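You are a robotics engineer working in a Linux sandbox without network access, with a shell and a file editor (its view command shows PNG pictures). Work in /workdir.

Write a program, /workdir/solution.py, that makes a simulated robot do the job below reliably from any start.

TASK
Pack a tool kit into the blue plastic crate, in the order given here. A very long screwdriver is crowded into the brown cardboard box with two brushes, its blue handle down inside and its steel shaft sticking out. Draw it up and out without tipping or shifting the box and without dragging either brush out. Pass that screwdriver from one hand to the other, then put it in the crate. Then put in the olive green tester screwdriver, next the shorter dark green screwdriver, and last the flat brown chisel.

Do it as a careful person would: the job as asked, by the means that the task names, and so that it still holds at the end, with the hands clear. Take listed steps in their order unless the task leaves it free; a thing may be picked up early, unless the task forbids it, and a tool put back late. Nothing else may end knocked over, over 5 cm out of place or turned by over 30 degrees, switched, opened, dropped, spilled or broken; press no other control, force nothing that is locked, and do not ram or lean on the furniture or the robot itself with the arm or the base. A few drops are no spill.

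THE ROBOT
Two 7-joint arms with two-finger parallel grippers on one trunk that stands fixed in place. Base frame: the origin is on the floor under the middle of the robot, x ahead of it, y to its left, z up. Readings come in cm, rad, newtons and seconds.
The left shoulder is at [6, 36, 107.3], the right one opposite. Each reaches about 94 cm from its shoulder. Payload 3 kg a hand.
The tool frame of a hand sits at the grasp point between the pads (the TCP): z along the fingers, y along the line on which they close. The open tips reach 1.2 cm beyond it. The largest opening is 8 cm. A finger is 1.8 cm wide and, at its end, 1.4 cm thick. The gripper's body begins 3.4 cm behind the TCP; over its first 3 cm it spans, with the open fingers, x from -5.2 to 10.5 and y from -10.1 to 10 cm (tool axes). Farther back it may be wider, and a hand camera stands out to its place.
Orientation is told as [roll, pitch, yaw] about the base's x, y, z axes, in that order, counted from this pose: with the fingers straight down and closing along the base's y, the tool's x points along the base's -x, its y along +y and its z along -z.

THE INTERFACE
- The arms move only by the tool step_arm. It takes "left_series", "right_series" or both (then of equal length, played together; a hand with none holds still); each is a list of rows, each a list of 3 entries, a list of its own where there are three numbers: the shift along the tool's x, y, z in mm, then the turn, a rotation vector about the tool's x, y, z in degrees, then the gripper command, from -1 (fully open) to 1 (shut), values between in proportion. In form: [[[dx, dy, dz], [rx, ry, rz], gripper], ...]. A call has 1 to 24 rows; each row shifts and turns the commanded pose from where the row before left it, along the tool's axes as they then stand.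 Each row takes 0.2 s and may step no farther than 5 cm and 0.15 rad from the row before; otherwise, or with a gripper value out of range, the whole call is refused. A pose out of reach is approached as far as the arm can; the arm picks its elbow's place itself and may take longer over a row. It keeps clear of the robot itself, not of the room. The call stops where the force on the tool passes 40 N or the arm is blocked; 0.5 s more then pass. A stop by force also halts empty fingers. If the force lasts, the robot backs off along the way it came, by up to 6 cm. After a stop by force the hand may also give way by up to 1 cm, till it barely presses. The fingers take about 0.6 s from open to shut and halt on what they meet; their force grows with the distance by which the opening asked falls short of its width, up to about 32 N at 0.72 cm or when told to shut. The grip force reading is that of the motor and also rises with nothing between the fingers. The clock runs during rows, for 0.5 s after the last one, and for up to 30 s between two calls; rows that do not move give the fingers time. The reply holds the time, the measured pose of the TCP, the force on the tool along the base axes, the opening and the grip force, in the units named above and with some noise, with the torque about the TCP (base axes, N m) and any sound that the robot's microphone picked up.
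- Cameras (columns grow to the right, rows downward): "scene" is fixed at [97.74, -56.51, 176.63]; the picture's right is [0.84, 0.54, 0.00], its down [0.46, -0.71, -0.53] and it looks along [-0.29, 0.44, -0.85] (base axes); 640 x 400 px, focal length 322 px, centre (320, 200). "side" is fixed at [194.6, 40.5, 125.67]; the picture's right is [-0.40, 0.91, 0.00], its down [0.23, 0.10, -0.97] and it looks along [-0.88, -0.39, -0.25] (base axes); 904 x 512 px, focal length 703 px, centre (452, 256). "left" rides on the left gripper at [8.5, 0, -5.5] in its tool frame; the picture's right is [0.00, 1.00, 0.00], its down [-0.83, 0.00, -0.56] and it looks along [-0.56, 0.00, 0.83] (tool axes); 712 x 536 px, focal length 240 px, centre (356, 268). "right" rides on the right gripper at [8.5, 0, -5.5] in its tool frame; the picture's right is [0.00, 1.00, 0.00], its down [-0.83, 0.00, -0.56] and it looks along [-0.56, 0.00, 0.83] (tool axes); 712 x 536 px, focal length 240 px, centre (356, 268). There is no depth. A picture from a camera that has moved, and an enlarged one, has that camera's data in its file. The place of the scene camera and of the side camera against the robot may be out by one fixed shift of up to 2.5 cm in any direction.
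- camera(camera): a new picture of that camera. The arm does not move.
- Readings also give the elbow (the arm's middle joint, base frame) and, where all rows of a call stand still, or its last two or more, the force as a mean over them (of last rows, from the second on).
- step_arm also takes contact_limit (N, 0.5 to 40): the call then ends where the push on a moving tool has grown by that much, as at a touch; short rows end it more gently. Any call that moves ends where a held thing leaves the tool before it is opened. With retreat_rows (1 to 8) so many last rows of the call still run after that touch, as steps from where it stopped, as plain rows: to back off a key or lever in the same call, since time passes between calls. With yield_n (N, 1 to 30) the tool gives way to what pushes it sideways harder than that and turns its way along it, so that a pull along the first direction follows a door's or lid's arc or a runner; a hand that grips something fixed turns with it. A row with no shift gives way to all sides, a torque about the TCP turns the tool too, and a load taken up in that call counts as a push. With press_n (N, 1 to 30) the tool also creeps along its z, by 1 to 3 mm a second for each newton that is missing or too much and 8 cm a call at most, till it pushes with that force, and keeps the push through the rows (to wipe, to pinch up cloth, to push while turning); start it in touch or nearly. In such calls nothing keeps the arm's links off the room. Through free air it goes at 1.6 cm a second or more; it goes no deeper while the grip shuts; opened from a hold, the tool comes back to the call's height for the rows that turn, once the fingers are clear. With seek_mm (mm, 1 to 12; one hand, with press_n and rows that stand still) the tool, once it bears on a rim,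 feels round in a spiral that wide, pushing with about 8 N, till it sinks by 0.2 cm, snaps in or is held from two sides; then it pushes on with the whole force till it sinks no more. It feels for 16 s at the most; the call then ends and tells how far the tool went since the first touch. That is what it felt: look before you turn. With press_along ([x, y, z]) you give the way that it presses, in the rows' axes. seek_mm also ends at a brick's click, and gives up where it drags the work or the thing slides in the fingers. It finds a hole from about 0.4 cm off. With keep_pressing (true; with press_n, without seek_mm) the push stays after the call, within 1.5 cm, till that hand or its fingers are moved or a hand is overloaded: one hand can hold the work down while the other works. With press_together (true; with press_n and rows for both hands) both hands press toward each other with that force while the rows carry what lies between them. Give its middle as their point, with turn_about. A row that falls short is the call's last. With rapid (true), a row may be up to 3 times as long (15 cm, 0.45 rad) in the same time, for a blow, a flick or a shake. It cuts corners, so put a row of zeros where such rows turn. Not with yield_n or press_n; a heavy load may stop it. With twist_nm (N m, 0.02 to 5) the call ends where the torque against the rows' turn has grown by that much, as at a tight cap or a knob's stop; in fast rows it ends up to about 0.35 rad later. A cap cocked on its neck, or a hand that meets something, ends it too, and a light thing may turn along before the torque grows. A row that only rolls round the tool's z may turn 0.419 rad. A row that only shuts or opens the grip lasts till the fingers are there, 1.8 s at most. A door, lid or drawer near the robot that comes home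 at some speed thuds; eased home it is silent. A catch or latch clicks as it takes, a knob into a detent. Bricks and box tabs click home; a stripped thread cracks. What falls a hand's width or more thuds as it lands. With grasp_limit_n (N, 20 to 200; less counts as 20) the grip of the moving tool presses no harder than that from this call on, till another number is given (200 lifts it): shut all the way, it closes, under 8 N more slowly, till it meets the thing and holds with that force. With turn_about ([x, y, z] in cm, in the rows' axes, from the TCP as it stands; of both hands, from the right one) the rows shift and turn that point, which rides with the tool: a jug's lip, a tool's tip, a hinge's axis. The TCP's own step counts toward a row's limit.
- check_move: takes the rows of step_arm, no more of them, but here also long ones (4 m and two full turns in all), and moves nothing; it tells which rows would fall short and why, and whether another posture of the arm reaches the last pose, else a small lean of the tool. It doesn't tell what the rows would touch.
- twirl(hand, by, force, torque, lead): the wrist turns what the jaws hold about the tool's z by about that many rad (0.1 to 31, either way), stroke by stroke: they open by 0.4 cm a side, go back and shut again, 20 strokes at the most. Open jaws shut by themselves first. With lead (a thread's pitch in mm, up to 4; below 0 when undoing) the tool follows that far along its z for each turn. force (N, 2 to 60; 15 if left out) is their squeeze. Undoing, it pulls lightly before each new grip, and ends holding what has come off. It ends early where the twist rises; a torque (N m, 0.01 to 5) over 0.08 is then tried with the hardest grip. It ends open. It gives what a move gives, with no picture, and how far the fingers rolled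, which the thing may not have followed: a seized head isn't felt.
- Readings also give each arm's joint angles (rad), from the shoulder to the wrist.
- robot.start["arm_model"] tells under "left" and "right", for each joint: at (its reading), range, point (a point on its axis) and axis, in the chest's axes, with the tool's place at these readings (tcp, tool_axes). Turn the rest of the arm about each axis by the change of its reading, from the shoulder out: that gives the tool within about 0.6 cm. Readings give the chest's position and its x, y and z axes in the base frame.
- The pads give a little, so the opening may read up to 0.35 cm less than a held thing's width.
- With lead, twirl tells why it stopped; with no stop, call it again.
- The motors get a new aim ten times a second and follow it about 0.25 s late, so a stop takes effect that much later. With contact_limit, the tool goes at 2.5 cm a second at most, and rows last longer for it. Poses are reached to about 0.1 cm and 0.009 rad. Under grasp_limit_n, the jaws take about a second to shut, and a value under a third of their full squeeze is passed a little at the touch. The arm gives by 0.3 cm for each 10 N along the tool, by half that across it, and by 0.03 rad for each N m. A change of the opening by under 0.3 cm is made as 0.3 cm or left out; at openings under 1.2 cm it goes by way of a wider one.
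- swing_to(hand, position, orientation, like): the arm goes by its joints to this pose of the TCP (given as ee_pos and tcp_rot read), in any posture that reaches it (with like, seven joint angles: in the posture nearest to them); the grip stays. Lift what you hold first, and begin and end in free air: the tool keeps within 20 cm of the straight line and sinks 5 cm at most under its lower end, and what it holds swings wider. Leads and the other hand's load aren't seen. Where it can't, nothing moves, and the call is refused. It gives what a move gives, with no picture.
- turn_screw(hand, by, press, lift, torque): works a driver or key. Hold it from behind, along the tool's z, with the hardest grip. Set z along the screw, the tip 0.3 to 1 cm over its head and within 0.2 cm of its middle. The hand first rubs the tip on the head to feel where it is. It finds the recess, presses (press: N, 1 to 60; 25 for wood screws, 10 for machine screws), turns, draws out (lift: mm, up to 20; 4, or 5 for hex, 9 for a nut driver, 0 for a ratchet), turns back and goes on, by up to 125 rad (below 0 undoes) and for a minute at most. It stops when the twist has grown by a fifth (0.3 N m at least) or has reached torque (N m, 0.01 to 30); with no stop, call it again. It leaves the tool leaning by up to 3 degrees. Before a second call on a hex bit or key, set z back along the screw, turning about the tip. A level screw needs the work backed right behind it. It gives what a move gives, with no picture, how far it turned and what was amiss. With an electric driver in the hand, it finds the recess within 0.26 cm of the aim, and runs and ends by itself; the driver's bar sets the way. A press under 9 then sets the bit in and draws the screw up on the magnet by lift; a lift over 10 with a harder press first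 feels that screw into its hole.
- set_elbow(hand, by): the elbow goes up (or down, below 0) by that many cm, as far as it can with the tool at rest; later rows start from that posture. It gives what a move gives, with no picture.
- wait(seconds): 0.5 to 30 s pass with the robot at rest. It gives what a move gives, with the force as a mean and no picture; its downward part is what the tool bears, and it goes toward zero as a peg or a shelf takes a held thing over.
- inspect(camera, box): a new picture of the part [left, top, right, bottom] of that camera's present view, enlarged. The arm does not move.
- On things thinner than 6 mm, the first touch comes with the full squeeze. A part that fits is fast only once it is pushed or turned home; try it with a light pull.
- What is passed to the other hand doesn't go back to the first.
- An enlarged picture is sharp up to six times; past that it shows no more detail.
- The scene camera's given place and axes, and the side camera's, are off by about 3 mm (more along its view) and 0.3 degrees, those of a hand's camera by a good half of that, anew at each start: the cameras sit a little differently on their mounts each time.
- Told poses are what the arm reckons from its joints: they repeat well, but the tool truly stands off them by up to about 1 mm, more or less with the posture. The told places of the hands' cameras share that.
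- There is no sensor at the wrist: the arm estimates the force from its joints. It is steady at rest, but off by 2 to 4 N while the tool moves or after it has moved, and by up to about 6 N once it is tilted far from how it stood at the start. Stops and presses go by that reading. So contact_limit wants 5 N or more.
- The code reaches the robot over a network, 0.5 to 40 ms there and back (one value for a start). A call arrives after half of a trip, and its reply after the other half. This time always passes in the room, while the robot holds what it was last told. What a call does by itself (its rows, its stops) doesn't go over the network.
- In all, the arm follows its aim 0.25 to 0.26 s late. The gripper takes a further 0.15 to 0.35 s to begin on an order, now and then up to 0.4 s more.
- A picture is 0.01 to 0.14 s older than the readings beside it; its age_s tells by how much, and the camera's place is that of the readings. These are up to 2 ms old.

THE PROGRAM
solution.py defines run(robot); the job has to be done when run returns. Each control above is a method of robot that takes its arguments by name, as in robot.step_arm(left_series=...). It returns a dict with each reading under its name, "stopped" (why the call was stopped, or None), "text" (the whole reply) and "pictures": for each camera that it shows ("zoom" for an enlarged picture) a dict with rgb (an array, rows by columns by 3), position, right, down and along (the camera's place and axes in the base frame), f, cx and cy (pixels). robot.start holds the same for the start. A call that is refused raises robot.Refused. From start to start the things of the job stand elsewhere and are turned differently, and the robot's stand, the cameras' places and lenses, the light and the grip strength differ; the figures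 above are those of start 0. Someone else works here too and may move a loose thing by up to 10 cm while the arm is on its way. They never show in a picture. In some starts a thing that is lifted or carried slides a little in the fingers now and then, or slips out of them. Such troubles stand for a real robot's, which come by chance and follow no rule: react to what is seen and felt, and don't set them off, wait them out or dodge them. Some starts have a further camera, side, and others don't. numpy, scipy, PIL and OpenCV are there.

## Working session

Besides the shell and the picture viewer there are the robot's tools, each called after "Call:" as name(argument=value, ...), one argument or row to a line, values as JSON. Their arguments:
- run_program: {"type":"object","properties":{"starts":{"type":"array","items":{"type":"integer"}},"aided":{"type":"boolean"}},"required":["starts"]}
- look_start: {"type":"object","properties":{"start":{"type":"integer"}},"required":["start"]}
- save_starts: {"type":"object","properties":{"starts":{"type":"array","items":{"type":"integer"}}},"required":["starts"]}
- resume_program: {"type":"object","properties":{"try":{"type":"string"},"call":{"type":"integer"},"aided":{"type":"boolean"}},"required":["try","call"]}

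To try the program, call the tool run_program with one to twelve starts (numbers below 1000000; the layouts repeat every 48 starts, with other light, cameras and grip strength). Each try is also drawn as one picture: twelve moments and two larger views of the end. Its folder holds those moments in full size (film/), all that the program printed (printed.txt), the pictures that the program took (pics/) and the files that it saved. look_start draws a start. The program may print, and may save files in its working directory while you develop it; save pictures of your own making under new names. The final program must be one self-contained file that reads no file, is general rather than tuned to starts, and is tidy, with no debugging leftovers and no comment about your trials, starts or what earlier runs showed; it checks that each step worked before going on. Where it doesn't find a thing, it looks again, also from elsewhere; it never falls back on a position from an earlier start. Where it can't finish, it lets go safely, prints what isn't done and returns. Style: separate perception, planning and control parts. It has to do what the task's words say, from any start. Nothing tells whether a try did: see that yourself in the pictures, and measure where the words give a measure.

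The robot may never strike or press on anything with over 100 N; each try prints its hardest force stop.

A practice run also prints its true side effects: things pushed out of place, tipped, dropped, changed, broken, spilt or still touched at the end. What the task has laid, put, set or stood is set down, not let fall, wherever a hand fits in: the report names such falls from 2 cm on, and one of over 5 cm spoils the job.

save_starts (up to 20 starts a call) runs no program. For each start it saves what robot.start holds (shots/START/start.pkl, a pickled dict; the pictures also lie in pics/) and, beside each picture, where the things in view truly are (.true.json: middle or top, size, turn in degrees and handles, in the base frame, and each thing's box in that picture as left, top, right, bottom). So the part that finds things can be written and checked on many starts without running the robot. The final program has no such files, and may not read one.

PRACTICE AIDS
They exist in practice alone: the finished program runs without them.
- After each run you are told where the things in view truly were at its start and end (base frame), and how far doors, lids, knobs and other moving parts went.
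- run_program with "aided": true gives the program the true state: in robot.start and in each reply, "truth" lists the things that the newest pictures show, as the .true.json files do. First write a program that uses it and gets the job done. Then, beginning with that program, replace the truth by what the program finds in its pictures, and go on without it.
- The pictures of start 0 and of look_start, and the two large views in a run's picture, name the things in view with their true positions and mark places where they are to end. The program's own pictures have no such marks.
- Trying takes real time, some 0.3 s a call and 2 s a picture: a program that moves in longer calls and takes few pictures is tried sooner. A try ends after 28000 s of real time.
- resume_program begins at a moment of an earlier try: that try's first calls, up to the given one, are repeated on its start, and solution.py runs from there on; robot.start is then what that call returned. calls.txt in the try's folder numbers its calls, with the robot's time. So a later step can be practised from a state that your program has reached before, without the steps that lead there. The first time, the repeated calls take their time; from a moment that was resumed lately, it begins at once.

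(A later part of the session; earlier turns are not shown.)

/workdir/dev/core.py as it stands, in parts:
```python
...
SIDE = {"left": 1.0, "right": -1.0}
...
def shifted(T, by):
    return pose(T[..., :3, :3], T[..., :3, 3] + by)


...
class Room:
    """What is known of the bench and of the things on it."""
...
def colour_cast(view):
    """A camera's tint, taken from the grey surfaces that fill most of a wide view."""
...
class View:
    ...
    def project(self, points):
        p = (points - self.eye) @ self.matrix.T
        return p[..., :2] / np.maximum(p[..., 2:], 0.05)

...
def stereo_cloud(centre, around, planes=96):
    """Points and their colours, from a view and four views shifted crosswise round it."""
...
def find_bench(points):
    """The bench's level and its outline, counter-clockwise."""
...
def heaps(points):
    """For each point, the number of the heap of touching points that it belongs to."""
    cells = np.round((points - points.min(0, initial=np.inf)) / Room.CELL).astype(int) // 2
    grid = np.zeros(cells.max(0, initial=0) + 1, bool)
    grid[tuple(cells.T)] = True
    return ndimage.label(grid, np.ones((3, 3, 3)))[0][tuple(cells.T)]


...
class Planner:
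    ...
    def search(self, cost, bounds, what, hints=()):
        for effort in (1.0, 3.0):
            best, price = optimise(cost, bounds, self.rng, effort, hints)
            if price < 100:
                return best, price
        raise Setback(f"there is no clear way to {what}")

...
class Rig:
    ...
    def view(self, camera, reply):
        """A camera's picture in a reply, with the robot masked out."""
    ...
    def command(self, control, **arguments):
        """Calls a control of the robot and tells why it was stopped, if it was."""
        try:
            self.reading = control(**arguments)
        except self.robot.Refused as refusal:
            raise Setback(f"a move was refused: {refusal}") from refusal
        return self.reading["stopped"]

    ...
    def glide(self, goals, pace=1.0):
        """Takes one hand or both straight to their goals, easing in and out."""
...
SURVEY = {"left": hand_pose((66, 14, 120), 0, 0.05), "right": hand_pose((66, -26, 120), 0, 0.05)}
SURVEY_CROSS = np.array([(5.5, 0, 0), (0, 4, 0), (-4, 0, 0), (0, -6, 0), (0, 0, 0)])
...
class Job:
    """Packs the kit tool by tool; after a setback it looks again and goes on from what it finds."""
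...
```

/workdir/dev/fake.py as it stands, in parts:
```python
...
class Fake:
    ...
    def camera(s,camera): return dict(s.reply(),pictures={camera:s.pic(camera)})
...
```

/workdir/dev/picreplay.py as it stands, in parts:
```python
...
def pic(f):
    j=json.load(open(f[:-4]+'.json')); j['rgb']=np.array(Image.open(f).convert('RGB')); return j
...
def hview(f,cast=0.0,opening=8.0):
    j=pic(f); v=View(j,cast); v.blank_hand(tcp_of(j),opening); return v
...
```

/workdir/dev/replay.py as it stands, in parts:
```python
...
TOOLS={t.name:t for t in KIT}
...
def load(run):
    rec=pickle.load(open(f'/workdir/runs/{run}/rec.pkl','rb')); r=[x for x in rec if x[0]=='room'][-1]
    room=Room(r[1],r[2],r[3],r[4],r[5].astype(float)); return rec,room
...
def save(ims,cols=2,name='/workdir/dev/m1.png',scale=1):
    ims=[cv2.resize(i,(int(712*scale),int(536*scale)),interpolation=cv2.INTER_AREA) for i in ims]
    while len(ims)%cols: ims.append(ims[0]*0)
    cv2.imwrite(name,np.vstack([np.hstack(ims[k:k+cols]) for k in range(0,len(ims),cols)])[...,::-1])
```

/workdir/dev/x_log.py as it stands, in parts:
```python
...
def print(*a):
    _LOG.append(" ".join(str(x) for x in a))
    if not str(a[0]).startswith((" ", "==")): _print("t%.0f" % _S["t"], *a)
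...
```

View /workdir/dev/m1.png

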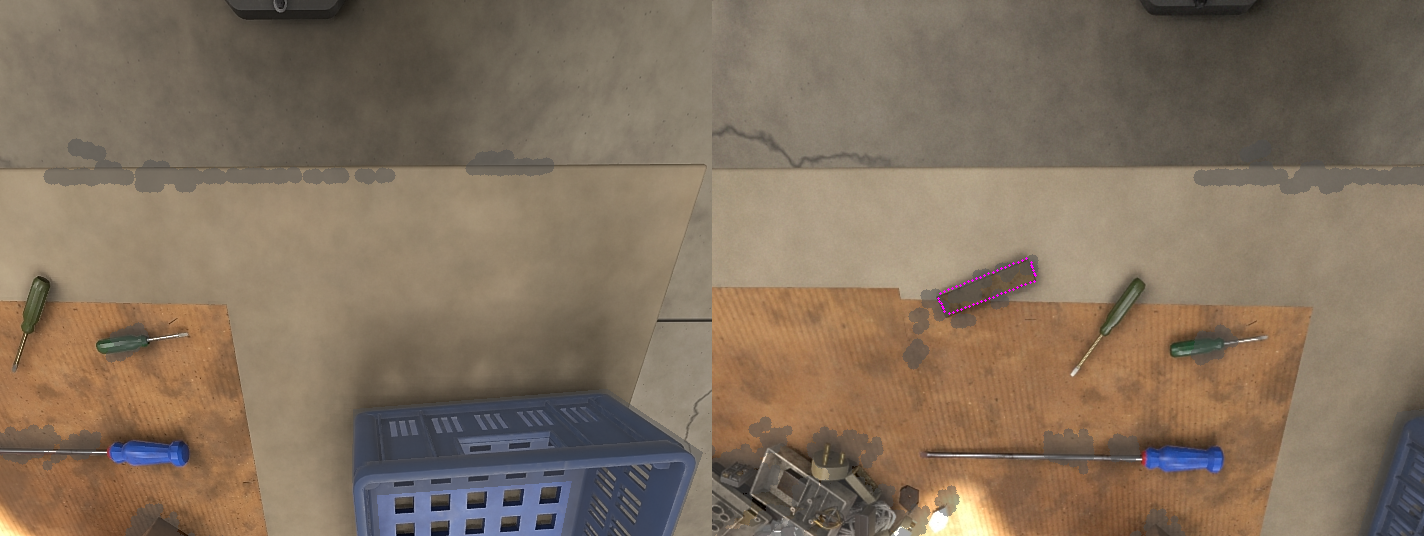

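```bash
cd /workdir; cat > /tmp/a.py <<'E'
from picreplay import *
import matplotlib
E
cat > /tmp/a.py <<'E'
from picreplay import *
run=sys.argv[1]
d=f'/workdir/runs/{run}/pics/'
casts={h:colour_cast(hview(d+f'000_{h}.png')) for h in SIDE}
ims=[]
for h in SIDE:
    fs=sorted(glob.glob(d+f'*_{h}.png'))[1:6]
    for f in fs:
        j=pic(f); print(f[-14:],j['position'],j['along'],j['age_s'])
    vs=[hview(f,casts[h]) for f in fs]
    p,c=stereo_cloud(vs[-1],vs[:-1])
    print(h,find_bench(p)[0])
    im=vs[-1].rgb.copy()//2
    px=vs[-1].project(p).round().astype(int)
    col=cv2.applyColorMap(np.clip((p[:,2]-72)/8*255,0,255).astype(np.uint8)[:,None],cv2.COLORMAP_JET)[:,0,::-1]
    im[px[:,1],px[:,0]]=col
    ims+= [vs[-1].rgb,im]
save(ims)
E
dev/py /tmp/a.py 039_start1013
```

```text
s/002_left.png [63.16, 13.99, 125.82] [0.5233, -0.0039, -0.8521] 0.13
s/005_left.png [57.69, 17.87, 125.7] [0.518, 0.002, -0.8553] 0.107
s/008_left.png [53.66, 13.89, 125.86] [0.5169, -0.0014, -0.856] 0.106
s/012_left.png [57.72, 7.95, 125.74] [0.5153, -0.0007, -0.857] 0.129
s/015_left.png [57.67, 13.91, 125.86] [0.5227, -0.0005, -0.8524] 0.129
left 74.65924620196917
/003_right.png [63.23, -26.1, 125.91] [0.5203, -0.0049, -0.854] 0.119
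/006_right.png [57.81, -22.22, 126.1] [0.5185, 0.0028, -0.8551] 0.129
/009_right.png [53.81, -26.19, 126.11] [0.5191, 0.0041, -0.8547] 0.118
/013_right.png [57.73, -32.09, 125.95] [0.5197, -0.0061, -0.8543] 0.108
/016_right.png [57.78, -26.0, 126.04] [0.5194, -0.0069, -0.8545] 0.108
right 76.6582701481856
```

View /workdir/dev/m1.png

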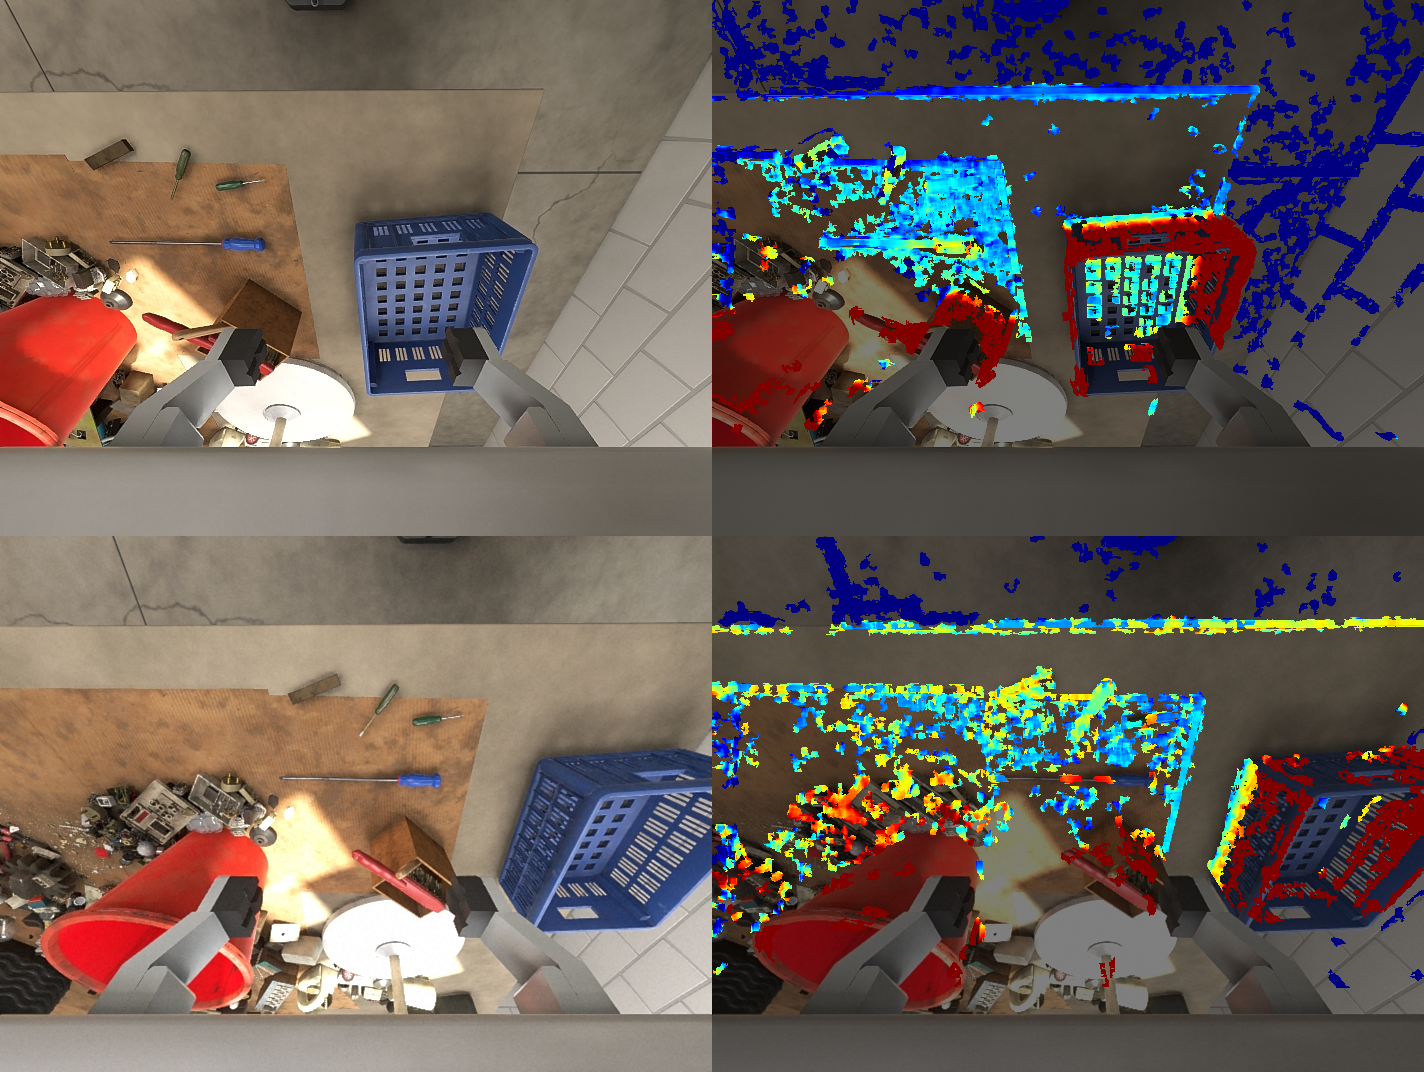

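```bash
cd /workdir; cat > /tmp/a.py <<'E'
from picreplay import *
for d in sorted(glob.glob('/workdir/runs/03[89]_start*/pics/')+glob.glob('/workdir/runs/040_start*/pics/')):
    casts={h:colour_cast(hview(d+f'000_{h}.png')) for h in SIDE}
    out=[]
    for h in SIDE:
        fs=sorted(glob.glob(d+f'*_{h}.png'))[1:6]
        age=np.mean([json.load(open(f[:-4]+'.json'))['age_s'] for f in fs])
        vs=[hview(f,casts[h]) for f in fs]
        p,c=stereo_cloud(vs[-1],vs[:-1])
        lv=find_bench(p)[0]
        q=p[(np.abs(p[:,2]-lv)<3)&(p[:,0]<85)&(np.abs(p[:,1]-vs[-1].eye[1])<25),2]
        out.append('%s age %.2f level %.2f iqr %.2f n %d'%(h,age,lv,np.subtract(*np.percentile(q,[75,25])),len(q)))
    print(d[14:27],' | '.join(out),flush=True)
E
dev/py /tmp/a.py
```

```text
038_start1001 left age 0.11 level 74.51 iqr 1.62 n 24822 | right age 0.12 level 74.48 iqr 0.49 n 43827
038_start1002 left age 0.04 level 74.97 iqr 0.88 n 15903 | right age 0.04 level 75.27 iqr 0.50 n 35508
038_start1003 left age 0.02 level 75.63 iqr 1.04 n 18255 | right age 0.03 level 74.79 iqr 0.85 n 35818
038_start1004 left age 0.03 level 75.01 iqr 0.94 n 8938 | right age 0.03 level 74.75 iqr 0.53 n 27344
038_start1005 left age 0.03 level 74.93 iqr 1.34 n 31847 | right age 0.04 level 75.07 iqr 0.59 n 38498
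038_start1006 left age 0.04 level 75.36 iqr 1.10 n 17720 | right age 0.03 level 75.35 iqr 0.41 n 36236
038_start1007 left age 0.04 level 74.74 iqr 1.06 n 29644 | right age 0.04 level 75.24 iqr 0.42 n 36788
038_start1008 left age 0.04 level 74.91 iqr 1.32 n 11129 | right age 0.04 level 75.13 iqr 0.61 n 26105
038_start1009 left age 0.03 level 74.62 iqr 1.25 n 20747 | right age 0.03 level 74.88 iqr 0.51 n 28013
038_start1010 left age 0.03 level 75.10 iqr 1.10 n 16293 | right age 0.03 level 75.09 iqr 0.97 n 20205
038_start1011 left age 0.08 level 75.29 iqr 0.92 n 12101 | right age 0.09 level 75.16 iqr 0.61 n 26831
038_start1012 left age 0.04 level 74.55 iqr 1.14 n 13088 | right age 0.03 level 75.02 iqr 0.50 n 34288
039_start1013 left age 0.12 level 74.66 iqr 1.05 n 10712 | right age 0.12 level 76.66 iqr 2.23 n 15858
039_start1014 left age 0.03 level 75.27 iqr 1.24 n 19180 | right age 0.04 level 74.77 iqr 0.50 n 28784
039_start1015 left age 0.03 level 74.87 iqr 0.79 n 16346 | right age 0.04 level 74.57 iqr 0.51 n 28118
039_start1016 left age 0.04 level 75.28 iqr 1.07 n 26375 | right age 0.04 level 74.63 iqr 1.04 n 21104
039_start1017 left age 0.04 level 75.74 iqr 0.96 n 21750 | right age 0.04 level 75.46 iqr 0.87 n 28028
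039_start1018 left age 0.04 level 74.93 iqr 1.36 n 12600 | right age 0.05 level 75.23 iqr 0.56 n 33668
039_start1019 left age 0.04 level 75.20 iqr 1.20 n 36566 | right age 0.04 level 74.86 iqr 0.83 n 36890
039_start1020 left age 0.04 level 74.97 iqr 1.37 n 19165 | right age 0.03 level 75.31 iqr 0.93 n 25170
039_start1021 left age 0.03 level 75.42 iqr 1.10 n 20812 | right age 0.03 level 74.96 iqr 0.75 n 27016
039_start1022 left age 0.04 level 74.60 iqr 1.11 n 18213 | right age 0.04 level 74.88 iqr 0.89 n 26818
039_start1023 left age 0.09 level 75.22 iqr 1.16 n 19377 | right age 0.09 level 74.67 iqr 0.48 n 34403
039_start1024 left age 0.04 level 74.99 iqr 1.24 n 23289 | right age 0.04 level 75.16 iqr 0.34 n 38581
040_start1013 left age 0.11 level 75.03 iqr 1.40 n 9712 | right age 0.11 level 75.48 iqr 1.11 n 22991
```

```bash
cd /workdir; ls src dev/*.py | tr '\n' ' '; cat dev/build.py; cat > src/x_settle.py <<'E'
def run(robot):
    job = Job(robot); rig = job.rig
    sets = {(k, h): [] for k in range(3) for h in SIDE}
    for step in SURVEY_CROSS:
        rig.glide({hand: shifted(SURVEY[hand], step) for hand in SIDE})
        for k in range(3):
            if k: rig.command(robot.wait, seconds=0.5)
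            for h in SIDE:
                r = robot.camera(camera=h); p = r["pictures"][h]
                sets[k, h].append(rig.view(h, r))
                if h == "right" and step[1] == -6: print(k, h, p["position"], p["along"], p.get("age_s"))
    for (k, h), vs in sets.items():
        p, c = stereo_cloud(vs[-1], vs[:-1]); lv = find_bench(p)[0]
        q = p[(np.abs(p[:, 2] - lv) < 3) & (p[:, 0] < 85) & (np.abs(p[:, 1] - vs[-1].eye[1]) < 25), 2]
        print('wait %d %s level %.2f iqr %.2f n %d' % (k, h, lv, np.subtract(*np.percentile(q, [75, 25])), len(q)))
E
python3 dev/build.py x_settle.py
```

```text
dev/arm0.py dev/base.py dev/build.py dev/cloud.py dev/core.py dev/crops.py dev/data.py dev/draw.py dev/ed.py dev/fake.py dev/mont.py dev/picreplay.py dev/prof.py dev/replay.py dev/show.py dev/solution_038.py dev/st.py dev/t_31.py dev/t_34.py dev/t_35.py dev/t_43.py dev/t_again.py dev/t_c.py dev/t_ch.py dev/t_col.py dev/t_dbg.py dev/t_held.py dev/t_last.py dev/t_n.py dev/t_perc.py dev/t_plan.py dev/t_post.py dev/t_r.py dev/t_r2.py dev/t_r3.py dev/t_route.py dev/t_scene.py dev/t_scene0.py dev/t_st.py dev/tab.py dev/x_elbow.py dev/x_force.py dev/x_hold.py dev/x_inbox.py dev/x_log.py dev/x_only.py dev/x_trace.py dev/x_untangle.py  src: a_models.py b_perception.py c_planning.py d_control.py e_job.py import glob,sys
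parts=sorted(glob.glob('/workdir/src/*.py'))
src=''.join(open(p).read() for p in parts)
open('/workdir/dev/core.py','w').write(src)
extra=''.join('\n\n'+open('/workdir/dev/'+a).read() for a in sys.argv[1:])
open('/workdir/solution.py','w').write(src+extra)
print(len(src.splitlines()),'lines')Traceback (most recent call last):
  File "/workdir/dev/build.py", line 5, in <module>
    extra=''.join('\n\n'+open('/workdir/dev/'+a).read() for a in sys.argv[1:])
  File "/workdir/dev/build.py", line 5, in <genexpr>
    extra=''.join('\n\n'+open('/workdir/dev/'+a).read() for a in sys.argv[1:])
                         ~~~~^^^^^^^^^^^^^^^^^^^
FileNotFoundError: [Errno 2] No such file or directory: '/workdir/dev/x_settle.py'
```

Call:
run_program(
  starts=[1013,1001,1003],
  aided=true,
)

```text
start 1013: the program ran to its end; ended at 310 s after 140 calls; force stops 0; side effects: none; picture: runs/041_start1013/film.png
truly, at the start (base frame, cm): screwdriver middle [81.7, -25.6, 76.1], turned -90.0 degrees; resale crate top [95.4, 30.0, 76.2], turned -176.0 degrees; tester screwdriver middle [67.1, -21.7, 75.7], turned -36.0 degrees; screwdriver middle [68.5, -9.5, 75.8], turned 98.0 degrees; cold chisel middle [63.1, -34.0, 75.5], turned -70.0 degrees; box middle [102.7, -12.0, 82.5], turned 47.0 degrees
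truly, at the end (base frame, cm): screwdriver middle [96.1, 31.7, 77.2], turned 27.0 degrees; resale crate top [95.4, 30.0, 76.2], turned -176.0 degrees; tester screwdriver middle [67.1, -21.7, 75.7], turned -36.0 degrees; screwdriver middle [68.5, -9.5, 75.8], turned 98.0 degrees; cold chisel middle [63.1, -34.0, 75.5], turned -70.0 degrees; box middle [102.7, -12.0, 82.5], turned 47.0 degrees
t171 The long screwdriver is in the crate.
t298 Stopped: the tester screwdriver was not found.
t298 Not packed: tester screwdriver, short screwdriver, chisel.

start 1001: the program ran to its end; ended at 410 s after 186 calls; force stops 0; side effects: none; picture: runs/041_start1001/film.png
truly, at the start (base frame, cm): screwdriver middle [71.7, -25.6, 76.1], turned -90.0 degrees; resale crate top [75.7, 29.8, 76.2], turned -41.0 degrees; tester screwdriver middle [46.0, 9.8, 75.7], turned 71.0 degrees; screwdriver middle [51.6, -14.5, 75.8], turned -123.0 degrees; cold chisel middle [50.7, -33.3, 75.5], turned 121.0 degrees; box middle [95.9, -12.2, 82.5], turned 72.0 degrees; hand brush middle [94.0, -18.0, 89.4], turned 72.0 degrees
truly, at the end (base frame, cm): screwdriver middle [76.8, 31.3, 77.2], turned -10.0 degrees; resale crate top [75.7, 29.8, 76.2], turned -41.0 degrees; tester screwdriver middle [77.0, 28.1, 77.4], turned 87.0 degrees; screwdriver middle [71.4, 24.8, 76.9], turned -97.0 degrees; cold chisel middle [83.7, 22.5, 76.7], turned 119.0 degrees; box middle [95.9, -12.2, 82.5], turned 72.0 degrees
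t71 Setback: a move was stopped: stopped in row 5 (right hand): the held thing left the tool; the commanded pose is now the measured one.
t182 The long screwdriver is in the crate.
t238 The tester screwdriver is in the crate.
t260 Setback: a move was stopped: stopped in row 6 (left hand): the held thing left the tool; the commanded pose is now the measured one.
t277 Setback: the short screwdriver no longer lies by the fingers.
t301 Setback: a move was stopped: stopped in row 5 (left hand): the held thing left the tool; the commanded pose is now the measured one.
t352 The short screwdriver is in the crate.
t405 The chisel is in the crate.

start 1003: the program ran to its end; ended at 462 s after 165 calls; force stops 0; side effects: none; picture: runs/041_start1003/film.png
truly, at the start (base frame, cm): screwdriver middle [71.7, -25.6, 76.1], turned -90.0 degrees; resale crate top [74.7, 21.8, 76.2], turned -87.0 degrees; tester screwdriver middle [51.7, -2.9, 75.7], turned 53.0 degrees; screwdriver middle [61.6, -11.5, 75.8], turned -11.0 degrees; cold chisel middle [55.3, -30.9, 75.5], turned 10.0 degrees; box middle [83.3, -17.9, 82.5], turned 53.0 degrees; hand brush middle [79.7, -22.7, 89.4], turned 52.0 degrees; wire brush middle [76.9, -19.0, 86.1], turned 50.0 degrees; plastic crate middle [74.7, 21.8, 83.5], turned -87.0 degrees
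truly, at the end (base frame, cm): screwdriver middle [73.2, 22.3, 77.2], turned 124.0 degrees; resale crate top [74.7, 21.8, 76.2], turned -87.0 degrees; tester screwdriver middle [78.5, 31.2, 76.9], turned 49.0 degrees; screwdriver middle [71.5, 15.3, 76.9], turned -17.0 degrees; cold chisel middle [82.0, 22.0, 76.7], turned -25.0 degrees; box middle [83.7, -17.8, 82.5], turned 52.0 degrees
t270 The long screwdriver is in the crate.
t324 The tester screwdriver is in the crate.
t373 The short screwdriver is in the crate.
t458 The chisel is in the crate.
```

```bash
cd /workdir; mv src/x_settle.py dev/; python3 dev/build.py x_settle.py; grep -v "^    #" runs/041_start1013/log.txt | cut -c1-260 | head -70; echo ------; grep -v "^    #" runs/041_start1003/log.txt | cut -c1-260 | head -70
```

```text
2346 lines
  room level 74.65 crate [95.44 29.92] 4.5 box (array([102.75, -12.  ]), 45) 22400 9s
  sight long screwdriver [ 81.78 -25.65  75.66] -90 s0.67 e0.72 v0.78 | [ 81.79 -25.63  75.66] -90 s0.68 e0.73 v0.78 | [ 82.01 -25.59  75.66] -90 s0.65 e0.70 v1.00 true ([81.7, -25.6, 76.1], -90.0, 2) 0.5s
  sight tester screwdriver [ 62.66 -18.38  75.36] 147 s0.29 e0.53 v0.68 | [ 64.92 -19.79  75.36] -32 s0.04 e0.28 v0.70 true ([67.1, -21.7, 75.7], -36.0, 0) 0.2s
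  sight short screwdriver [68.6  -9.54 75.41] 97 s0.68 e0.72 v1.00 | [68.51 -9.69 75.41] 98 s0.61 e0.65 v1.00 | [ 69.29 -14.25  75.41] -78 s0.31 e0.50 v1.00 true ([68.5, -9.5, 75.8], 98.0, 0) 0.2s
  sight chisel [ 63.01 -34.25  75.2 ] 110 s0.48 e0.51 v1.00 | [ 75.46 -26.62  75.2 ] 157 s0.28 e0.42 v1.00 | [ 65.66 -17.42  75.2 ] 91 s0.21 e0.33 v0.80 true ([63.1, -34.0, 75.5], -70.0, 1) 4.7s
== fetch long screwdriver
  plan take the long screwdriver [ 23.91  -1.     0.17  -0.    63.69 -19.23   9.    -0.17   0.57  -0.62   0.02] cost 11.9 2.2s
  plan take the long screwdriver [ 19.66  -0.08   0.57  -0.    75.97 -20.58  -1.56   0.03   0.     0.  ] cost 4.9 1.2s
  route left 1 0.1s
  route right 1 0.1s
  again long screwdriver [ 81.58 -25.78  75.66] -90 s0.62 e0.62 v0.42 expected [ 81.78 -25.65  75.66] true ([81.7, -25.6, 76.1], -90.0, 2) 0.1s
  last long screwdriver [ 81.6  -25.78  76.01] -89 s0.68 e0.68 v0.32 expected [ 81.58 -25.78  76.01] true ([81.7, -25.6, 76.1], -90.0, 2)
== hand_over
  plan pass the long screwdriver [66.71 -1.81 11.57 -0.04  0.85 -0.54  0.19] cost 5.2 1.4s
  route right 2 0.7s
  route left 2 0.1s
  held long screwdriver expected [74.08 -2.02 86.58] seen [75.12  0.22 84.6 ] -30 s0.67 e0.76 v0.58 turn 35.0 true ([75.0, 0.5, 84.4], -30.0, 78) 2.3s
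== hand_over
  plan pass the long screwdriver [ 64.18 -11.25  11.7   -1.19  -0.19   0.63   0.05] cost 4.7 1.3s
  route right 2 0.3s
  route left 1 0.1s
  held long screwdriver expected [ 66.87 -18.17  86.7 ] seen [ 66.73 -17.93  86.52] -69 s0.68 e0.75 v0.64 turn 0.7 true ([66.7, -17.9, 86.5], -69.0, 11) 0.2s
  route left 1 0.1s
== stow
  crate moved False 0.0s match 0.84 [('box', [102.7, -12.0, 82.5])]
  plan lay the long screwdriver in the crate [-11.5   -1.92   0.4   -0.17  -0.11  -1.34] cost 3.2 0.4s
  plan look [ 83.43 -15.85 115.13   1.32  -0.8 ] cost 1.6 0.2s
  route right 2 0.0s
  route left 3 2.1s
  crate moved False 0.0s match 0.84 [('box', [102.7, -12.0, 82.5]), ('plastic crate', [95.4, 30.0, 83.5])]
  held long screwdriver expected [ 95.09  33.03 103.11] seen [ 95.15  33.09 103.26] 28 s0.82 e0.84 v0.76 turn 0.8 true ([95.0, 33.2, 103.3], 28.0, 34) 0.2s
  again long screwdriver [95.49 31.23 77.21] 26 s0.70 e0.70 v0.64 expected [95.24 32.89 77.21] true ([96.1, 31.7, 77.2], 27.0, 23) 0.1s
  crate moved False 0.0s match 0.84 [('box', [102.7, -12.0, 82.5]), ('plastic crate', [95.4, 30.0, 83.5])]
The long screwdriver is in the crate.
== fetch tester screwdriver
  plan look [ 58.82   0.43 110.46   3.14   0.44] cost 1.1 0.3s
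  plan look [ 60.97  -6.22 108.98   1.74   0.27] cost 1.1 0.2s
  route right 1 0.1s
  sight tester screwdriver  true ([67.1, -21.7, 75.7], -36.0, 0) 0.0s
  plan look [ 71.65  27.34 109.19  -2.01  -0.31] cost 3.1 0.2s
  plan look [ 55.44   0.39 102.01  -0.35   0.27] cost 1.9 0.2s
  route right 1 0.1s
  sight tester screwdriver  true ([67.1, -21.7, 75.7], -36.0, 0) 0.0s
  plan look [ 72.48  25.06 112.53  -2.14  -0.24] cost 3.1 0.2s
  plan look [ 58.05  -0.26 121.43  -1.12   0.51] cost 2.4 0.2s
  route right 1 0.1s
  sight tester screwdriver  true ([67.1, -21.7, 75.7], -36.0, 0) 0.0s
  plan look [ 49.75 -25.31  92.72  -2.86   0.6 ] cost 3.9 0.2s
  plan look [ 54.69 -28.04 112.34   0.63   0.33] cost 2.5 0.2s
  route right 1 0.1s
  sight tester screwdriver  true ([67.1, -21.7, 75.7], -36.0, 0) 0.0s
  plan look [ 66.95  27.79 108.03  -2.53   0.14] cost 1.4 0.1s
  plan look [59.56 14.16 89.   -1.18  0.6 ] cost 4.3 0.1s
  route left 1 0.0s
  sight tester screwdriver  true ([67.1, -21.7, 75.7], -36.0, 0) 0.0s
  plan look [ 84.41   4.37 104.13  -3.14   0.47] cost 1.9 0.2s
  plan look [ 85.14  -6.75 109.32  -2.79   0.49] cost 2.8 0.2s
  route left 1 0.0s
  sight tester screwdriver  true ([67.1, -21.7, 75.7], -36.0, 0) 0.0s
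  plan look [79.29  0.93 98.42 -1.38 -0.36] cost 5.3 0.2s
  plan look [ 80.61 -34.92 106.05   1.37   0.06] cost 2.2 0.2s
  route right 1 0.1s
  sight tester screwdriver  true ([67.1, -21.7, 75.7], -36.0, 0) 0.0s
  plan look [ 88.02  25.13 107.81  -3.09   0.38] cost 2.6 0.2s
  plan look [ 77.07 -22.72  96.15   1.43  -0.62] cost 9.9 0.2s
  route left 1 0.0s
  sight tester screwdriver  true ([67.1, -21.7, 75.7], -36.0, 0) 0.0s
  plan look [ 47.23 -33.21  89.    -0.89  -0.33] cost 6.4 0.2s
  plan look [ 58.75 -54.5  111.88   1.38   0.19] cost 1.9 0.2s
  route right 1 0.1s
------
  room level 74.90 crate [74.87 21.84] 92.5 box (array([ 83.  , -16.75]), 48) 30076 10s
  sight long screwdriver [ 71.92 -25.66  75.91] -90 s0.70 e0.77 v0.64 | [ 71.91 -25.66  75.91] -90 s0.70 e0.77 v0.63 | [ 72.   -25.37  75.91] -90 s0.64 e0.69 v0.96 true ([71.7, -25.6, 76.1], -90.0, 2) 0.5s
  sight tester screwdriver [51.88 -2.85 75.61] 54 s0.69 e0.75 v1.00 | [51.65 -2.96 75.61] 54 s0.65 e0.73 v1.00 | [48.55 -7.22 75.61] -128 s0.36 e0.62 v1.00 true ([51.7, -2.9, 75.7], 53.0, 0) 0.2s
  sight short screwdriver [ 61.64 -11.62  75.66] -12 s0.71 e0.74 v1.00 | [ 61.85 -11.42  75.66] -11 s0.68 e0.72 v1.00 | [ 57.37 -10.39  75.66] 165 s0.35 e0.57 v1.00 true ([61.6, -11.5, 75.8], -11.0, 0) 0.2s
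  sight chisel [60.28 -1.46 75.45] 1 s0.20 e0.40 v1.00 | [ 48.81 -31.99  75.45] 9 s0.05 e0.31 v1.00 | [75.38 11.28 76.65] 2 s0.00 e0.59 v1.00 true ([55.3, -30.9, 75.5], 10.0, 1) 5.2s
== fetch long screwdriver
  plan nudge right [ 0.    0.36 -0.35  2.47 -3.06  0.12  0.1 ] 31.7s
  route left 1 0.1s
  route right 1 0.1s
  again long screwdriver [ 71.66 -25.15  75.91] -91 s0.80 e0.80 v0.63 expected [ 71.92 -25.66  75.91] true ([71.7, -25.6, 76.1], -90.0, 2) 0.0s
  last long screwdriver [ 71.98 -25.08  76.  ] -89 s0.85 e0.85 v0.56 expected [ 71.66 -25.15  76.  ] true ([71.7, -25.6, 76.1], -90.0, 2)
== push
== fetch long screwdriver
  plan look [ 69.34  14.61 122.9   -1.45  -0.16] cost 6.9 0.2s
  plan look [ 68.19 -23.68 106.05   0.56   0.41] cost 1.8 0.1s
  route right 1 0.0s
  sight long screwdriver [ 72.79 -25.27  75.91] -82 s0.63 e0.69 v0.91 | [ 72.79 -25.27  75.91] -82 s0.63 e0.69 v0.91 true ([72.7, -25.4, 76.0], -82.0, 23) 0.2s
  plan take the long screwdriver [ 2.4  -0.23  0.03  0.13 55.5  -6.46 22.23  1.94 -0.28  0.43  0.77] cost 24.0 1.5s
  plan take the long screwdriver [  2.4   -0.94  -0.     0.07  53.06 -16.6   -1.54  -0.01  -0.01   0.  ] cost 18.5 1.3s
  plan take the long screwdriver [ 2.4   0.79 -0.28 -0.   46.05  9.13 -1.58  0.1   0.05  0.  ] cost 9.3 5.4s
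  plan nudge right [ 0.    0.57 -0.34  2.01  3.09  0.08  0.17] 33.1s
  route right 1 0.1s
  again long screwdriver [ 72.59 -24.98  75.91] -82 s0.78 e0.78 v0.62 expected [ 72.79 -25.27  75.91] true ([72.7, -25.4, 76.0], -82.0, 23) 0.0s
  last long screwdriver [ 72.9  -25.09  75.98] -81 s0.85 e0.87 v0.53 expected [ 72.59 -24.98  75.98] true ([72.7, -25.4, 76.0], -82.0, 23)
== push
== fetch long screwdriver
  plan look [ 71.4   13.32 122.75  -1.52  -0.17] cost 6.8 0.3s
  plan look [ 67.74 -22.97 105.22   0.43   0.31] cost 2.0 0.2s
  route right 1 0.1s
  sight long screwdriver [ 74.29 -24.78  75.91] -71 s0.63 e0.69 v0.78 | [ 74.27 -24.77  75.91] -71 s0.63 e0.68 v0.78 true ([74.1, -24.9, 76.0], -71.0, 23) 0.2s
  plan take the long screwdriver [ 7.14 -0.11 -0.21  0.04 74.54 -5.62 26.    0.55  0.63 -0.71  1.  ] cost 12.0 8.0s
  plan take the long screwdriver [ 2.41 -0.86  0.07  0.   46.48 14.75 -1.58 -0.1  -0.05  0.  ] cost 7.5 1.7s
  plan take the long screwdriver [  2.4   -0.59   0.11  -0.    51.33 -27.74  -1.07   0.05   0.05   0.  ] cost 13.1 1.7s
  route right 1 0.1s
  again long screwdriver [ 74.41 -25.17  75.91] -71 s0.77 e0.79 v0.60 expected [ 74.29 -24.78  75.91] true ([74.1, -24.9, 76.0], -71.0, 23) 0.1s
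  last long screwdriver [ 74.58 -24.67  76.03] -70 s0.46 e0.52 v0.95 expected [ 74.29 -24.78  76.03] true ([74.1, -24.9, 76.0], -71.0, 23)
== hand_over
  plan pass the long screwdriver [72.84 -5.76 24.92  2.98 -0.81  0.62  0.89] cost 4.0 1.3s
  route right 5 7.4s
  route left 1 0.1s
  held long screwdriver expected [ 65.49  -4.61 100.05] seen [66.1  -4.37 99.73] 170 s0.61 e0.69 v0.57 turn 1.4 true ([65.6, -4.3, 99.9], 170.0, 24) 0.2s
  route left 1 0.1s
== stow
  crate moved False 0.0s match 0.68 [('box', [83.7, -17.8, 82.5]), ('plastic crate', [74.7, 21.8, 83.5])]
  plan lay the long screwdriver in the crate [-4.02 -1.44  0.54  0.03 -0.01 -3.83] cost 1.0 0.4s
  plan look [ 63.93 -29.57 117.15   1.39  -0.73] cost 1.5 0.3s
  route right 1 0.1s
  route left 2 0.1s
  crate moved False 0.0s match 0.73 [('box', [83.7, -17.8, 82.5]), ('plastic crate', [74.7, 21.8, 83.5])]
  held long screwdriver expected [73.87 21.86 99.97] seen [ 73.64  22.21 100.05] 123 s0.59 e0.67 v0.91 turn 0.1 true ([73.6, 22.4, 100.1], 124.0, 57) 0.2s
  sight long screwdriver [73.57 22.07 77.23] 123 s0.44 e0.57 v0.75 true ([73.2, 22.3, 77.2], 124.0, 68) 0.1s
  again long screwdriver [73.58 22.04 77.23] 123 s0.44 e0.57 v0.75 | [73.57 22.07 77.23] 123 s0.44 e0.57 v0.75 expected [73.56 22.28 77.23] true ([73.2, 22.3, 77.2], 124.0, 68) 0.2s
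  crate moved False 0.0s match 0.73 [('box', [83.7, -17.8, 82.5]), ('plastic crate', [74.7, 21.8, 83.5])]
The long screwdriver is in the crate.
== fetch tester screwdriver
  plan take the tester screwdriver [ 2.26  0.65  0.06  0.    6.62 -1.77 -0.75 -0.03 -0.03 -0.33] cost 0.3 1.1s
  route right 1 0.1s
  route left 2 0.3s
  again tester screwdriver [51.85 -3.   75.73] 53 s0.76 e0.76 v1.00 expected [51.88 -2.85 75.73] true ([51.7, -2.9, 75.7], 53.0, 0) 0.0s
  last tester screwdriver [51.88 -3.02 75.75] 53 s0.70 e0.74 v1.00 expected [51.85 -3.   75.75] true ([51.7, -2.9, 75.7], 53.0, 0)
== stow
  crate moved False 0.0s match 0.70 [('box', [83.7, -17.8, 82.5]), ('plastic crate', [74.7, 21.8, 83.5])]
  plan lay the tester screwdriver in the crate [ 6.72 -1.42 -0.76  0.   -0.02 -0.94] cost 0.8 0.4s
  route left 2 1.2s
  crate moved False 0.0s match 0.69 [('box', [83.7, -17.8, 82.5]), ('plastic crate', [74.7, 21.8, 83.5])]
  again tester screwdriver [78.78 31.19 76.95] 48 s0.70 e0.70 v1.00 expected [78.27 31.33 76.95] true ([78.5, 31.2, 76.9], 49.0, 23) 0.0s
  crate moved False 0.0s match 0.69 [('box', [83.7, -17.8, 82.5]), ('plastic crate', [74.7, 21.8, 83.5])]
The tester screwdriver is in the crate.
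== fetch short screwdriver
  plan take the short screwdriver [ 2.65  0.6  -0.04 -0.   -7.2   3.07  2.21 -0.03 -0.15 -0.49] cost 0.5 1.1s
```

Call:
run_program(
  starts=[1013,1001,1003],
  aided=true,
)

```text
start 1013: the program ran to its end; ended at 21 s after 45 calls; force stops 0; side effects: none; picture: runs/042_start1013/film.png
truly, at the start (base frame, cm): screwdriver middle [81.7, -25.6, 76.1], turned -90.0 degrees; resale crate top [95.4, 30.0, 76.2], turned -176.0 degrees; tester screwdriver middle [67.1, -21.7, 75.7], turned -36.0 degrees; screwdriver middle [68.5, -9.5, 75.8], turned 98.0 degrees; cold chisel middle [63.1, -34.0, 75.5], turned -70.0 degrees; box middle [102.7, -12.0, 82.5], turned 47.0 degrees
truly, at the end (base frame, cm): screwdriver middle [81.7, -25.6, 76.1], turned -90.0 degrees; resale crate top [95.4, 30.0, 76.2], turned -176.0 degrees; tester screwdriver middle [67.1, -21.7, 75.7], turned -36.0 degrees; screwdriver middle [68.5, -9.5, 75.8], turned 98.0 degrees; cold chisel middle [63.1, -34.0, 75.5], turned -70.0 degrees; box middle [102.7, -12.0, 82.5], turned 47.0 degrees
0 right [ 57.76 -32.11 126.06] [ 0.5215  0.0062 -0.8533] 0.117
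1 right [ 57.77 -32.11 126.04] [ 0.5213  0.0064 -0.8534] 0.126
2 right [ 57.77 -32.11 126.04] [ 0.5213  0.0064 -0.8534] 0.111
wait 0 left level 74.41 iqr 0.66 n 11963
wait 0 right level 74.79 iqr 0.62 n 24381
wait 1 left level 74.29 iqr 0.68 n 11660
wait 1 right level 75.09 iqr 0.63 n 24845
wait 2 left level 74.29 iqr 0.72 n 11600
wait 2 right level 75.10 iqr 0.64 n 25011

start 1001: the program ran to its end; ended at 20 s after 45 calls; force stops 0; side effects: none; picture: runs/042_start1001/film.png
truly, at the start (base frame, cm): screwdriver middle [71.7, -25.6, 76.1], turned -90.0 degrees; resale crate top [75.7, 29.8, 76.2], turned -41.0 degrees; tester screwdriver middle [46.0, 9.8, 75.7], turned 71.0 degrees; screwdriver middle [51.6, -14.5, 75.8], turned -123.0 degrees; cold chisel middle [50.7, -33.3, 75.5], turned 121.0 degrees; box middle [95.9, -12.2, 82.5], turned 72.0 degrees; hand brush middle [94.0, -18.0, 89.4], turned 72.0 degrees
truly, at the end (base frame, cm): screwdriver middle [71.7, -25.6, 76.1], turned -90.0 degrees; resale crate top [75.7, 29.8, 76.2], turned -41.0 degrees; tester screwdriver middle [46.0, 9.8, 75.7], turned 71.0 degrees; screwdriver middle [51.6, -14.5, 75.8], turned -123.0 degrees; cold chisel middle [50.7, -33.3, 75.5], turned 121.0 degrees; box middle [95.9, -12.2, 82.5], turned 72.0 degrees; hand brush middle [94.0, -18.0, 89.4], turned 72.0 degrees; plastic crate middle [75.7, 29.8, 83.5], turned -41.0 degrees
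0 right [ 57.86 -31.92 125.96] [ 0.5201  0.0023 -0.8541] 0.104
1 right [ 57.84 -31.87 125.96] [ 0.5203  0.0018 -0.854 ] 0.126
2 right [ 57.84 -31.87 125.96] [ 0.5203  0.0018 -0.854 ] 0.114
wait 0 left level 76.64 iqr 1.25 n 26095
wait 0 right level 74.79 iqr 0.76 n 44315
wait 1 left level 75.08 iqr 1.30 n 25681
wait 1 right level 74.88 iqr 0.54 n 44367
wait 2 left level 75.08 iqr 1.27 n 25477
wait 2 right level 74.88 iqr 0.51 n 44882

start 1003: the program ran to its end; ended at 19 s after 45 calls; force stops 0; side effects: none; picture: runs/042_start1003/film.png
truly, at the start (base frame, cm): screwdriver middle [71.7, -25.6, 76.1], turned -90.0 degrees; resale crate top [74.7, 21.8, 76.2], turned -87.0 degrees; tester screwdriver middle [51.7, -2.9, 75.7], turned 53.0 degrees; screwdriver middle [61.6, -11.5, 75.8], turned -11.0 degrees; cold chisel middle [55.3, -30.9, 75.5], turned 10.0 degrees; box middle [83.3, -17.9, 82.5], turned 53.0 degrees; hand brush middle [79.7, -22.7, 89.4], turned 52.0 degrees; wire brush middle [76.9, -19.0, 86.1], turned 50.0 degrees; plastic crate middle [74.7, 21.8, 83.5], turned -87.0 degrees
truly, at the end (base frame, cm): screwdriver middle [71.7, -25.6, 76.1], turned -90.0 degrees; resale crate top [74.7, 21.8, 76.2], turned -87.0 degrees; tester screwdriver middle [51.7, -2.9, 75.7], turned 53.0 degrees; screwdriver middle [61.6, -11.5, 75.8], turned -11.0 degrees; cold chisel middle [55.3, -30.9, 75.5], turned 10.0 degrees; box middle [83.3, -17.9, 82.5], turned 53.0 degrees; hand brush middle [79.7, -22.7, 89.4], turned 52.0 degrees; wire brush middle [76.9, -19.0, 86.1], turned 50.0 degrees; plastic crate middle [74.7, 21.8, 83.5], turned -87.0 degrees
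0 right [ 57.9  -32.01 126.09] [ 0.5178  0.0013 -0.8555] 0.04
1 right [ 57.91 -32.02 126.06] [ 0.5182  0.0009 -0.8553] 0.035
2 right [ 57.91 -32.02 126.06] [ 0.5182  0.0009 -0.8553] 0.02
wait 0 left level 74.97 iqr 1.38 n 18313
wait 0 right level 74.79 iqr 0.78 n 34325
wait 1 left level 75.25 iqr 1.34 n 20497
wait 1 right level 74.83 iqr 0.78 n 34664
wait 2 left level 75.32 iqr 1.28 n 20263
wait 2 right level 74.82 iqr 0.76 n 34266
```

```bash
cd /workdir; ls -d runs/*/rec.pkl | wc -l; du -sh runs; cat > /tmp/a.py <<'E'
from replay import *
import re
for f in sorted(glob.glob('/workdir/runs/0[34]*_start*/rec.pkl')):
    run=f.split('/')[3]
    if int(run[:3])<34: continue
    rec=pickle.load(open(f,'rb')); r=[x for x in rec if x[0]=='room'][0]
    room=Room(r[1],r[2],r[3],r[4],r[5].astype(float))
    s=[x for x in rec if x[0]=='sight'][:4]
    heap=heaps(room.clutter); out=[]
    for x in s:
        tool=TOOLS[x[3]]; tr=x[7]
        if not tr: continue
        c=np.array(tr[0]); a=np.radians(tr[1]); ax=np.array([np.cos(a),np.sin(a),0])
        rel=(room.clutter-c)*(1,1,0); al=np.clip(rel@ax,-tool.length/2,tool.length/2)
        d=np.linalg.norm(rel-al[:,None]*ax,axis=1)
        near=(d<1.2)&(room.clutter[:,2]<room.level+6)
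        for h in np.unique(heap[near]):
            p=room.clutter[heap==h]
            out.append('%s n%d top%.1f ext%.0f (near %d)'%(tool.name[:5],len(p),p[:,2].max()-room.level,np.linalg.norm(np.ptp(p[:,:2],axis=0)),np.sum(near&(heap==h))))
    m=re.search(r"\('box', \[([-\d.]+), ([-\d.]+)",open(f[:-7]+'log.txt').read())
    be=None if room.box is None or not m else np.round(room.box[:2,3]-[float(m[1]),float(m[2])],1)
    print(run,'lv %.1f'%room.level,'box err',be,'|',' ; '.join(out))
E
dev/py /tmp/a.py
```

```text
113
5.8G	runs
034_start26 lv 75.0 box err [ 0.  -0.2] | 
034_start28 lv 74.7 box err [-0.8 -0.3] | 
034_start30 lv 75.1 box err [-0.5 -0.2] | long  n82 top3.5 ext3 (near 72)
034_start31 lv 74.8 box err None | 
034_start32 lv 74.2 box err [-0.2  0.1] | 
034_start33 lv 74.9 box err [-0.2 -0.2] | long  n193 top4.3 ext8 (near 155)
034_start34 lv 75.1 box err [-0.  -0.3] | 
034_start35 lv 75.3 box err [-0.6 -0.9] | 
034_start37 lv 74.9 box err [-0.3  0.4] | 
034_start72 lv 75.2 box err [-0.4  0.1] | 
034_start73 lv 75.5 box err [-0.5  0.1] | long  n185 top4.3 ext7 (near 51)
034_start77 lv 75.3 box err [-0.5 -0.2] | 
035_start127 lv 75.1 box err [-1.   0.4] | 
035_start184 lv 75.1 box err [-0.1  0.2] | 
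035_start31 lv 74.7 box err [-0.   0.2] | 
035_start34 lv 75.0 box err [-0.  -0.8] | 
035_start35 lv 75.1 box err [-0.1 -0.9] | 
035_start38 lv 75.0 box err [-0.8  0.3] | 
035_start39 lv 75.4 box err [-0.4  0.3] | 
035_start41 lv 75.4 box err [1.1 0.2] | 
035_start42 lv 74.9 box err [0. 0.] | 
035_start43 lv 75.3 box err None | 
035_start44 lv 74.8 box err [-0.6 -0.2] | 
035_start45 lv 75.0 box err [-0.4  0. ] | 
036_start114 lv 75.1 box err [-0.8  0.1] | 
036_start18 lv 75.5 box err [-0.5  0.1] | 
036_start20 lv 75.1 box err [-0.5  0.5] | 
036_start22 lv 74.9 box err [0.2 0.9] | 
036_start36 lv 74.4 box err [0.5 1.2] | long  n2738 top22.8 ext34 (near 88)
036_start40 lv 75.1 box err [-0.3  0.2] | 
036_start42 lv 75.1 box err [-0.5  0. ] | 
036_start43 lv 75.3 box err [-0.8  0.6] | 
036_start46 lv 75.0 box err [0.2 0. ] | 
036_start47 lv 74.7 box err [-0.8  0.1] | 
036_start6 lv 74.9 box err [-0.8  0.1] | long  n100 top3.7 ext7 (near 100) ; long  n80 top3.7 ext5 (near 80)
036_start91 lv 74.9 box err [-0.3  0.6] | long  n139 top5.5 ext7 (near 38)
037_start139 lv 74.7 box err [-0.3  0.4] | long  n2609 top22.5 ext36 (near 40)
037_start187 lv 74.8 box err [-0.   1.1] | long  n2244 top22.4 ext34 (near 50)
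037_start210 lv 75.2 box err [-0.5  0.6] | 
037_start212 lv 74.9 box err [-0.2  0.5] | 
037_start228 lv 75.0 box err [0.  0.2] | long  n1709 top22.8 ext31 (near 104)
037_start232 lv 74.6 box err [-0.1  0.2] | 
037_start58 lv 74.7 box err [-0.3 -0.5] | 
037_start74 lv 75.0 box err [-1.  -0.5] | 
037_start80 lv 75.3 box err [-0.8  0.3] | 
037_start82 lv 75.2 box err [ 0.2 -0.6] | 
037_start83 lv 75.4 box err [-0.3 -0.7] | 
037_start90 lv 75.1 box err [-1.   0.2] | 
040_start1013 lv 75.3 box err [0. 0.] | teste n50 top3.3 ext2 (near 50)
041_start1001 lv 74.7 box err [-0.4  0.2] | 
041_start1003 lv 74.9 box err [-0.7  1.1] | long  n2200 top22.3 ext31 (near 40) ; chise n82 top3.7 ext4 (near 18)
041_start1013 lv 74.7 box err [0. 0.] | teste n65 top3.3 ext3 (near 65)
```

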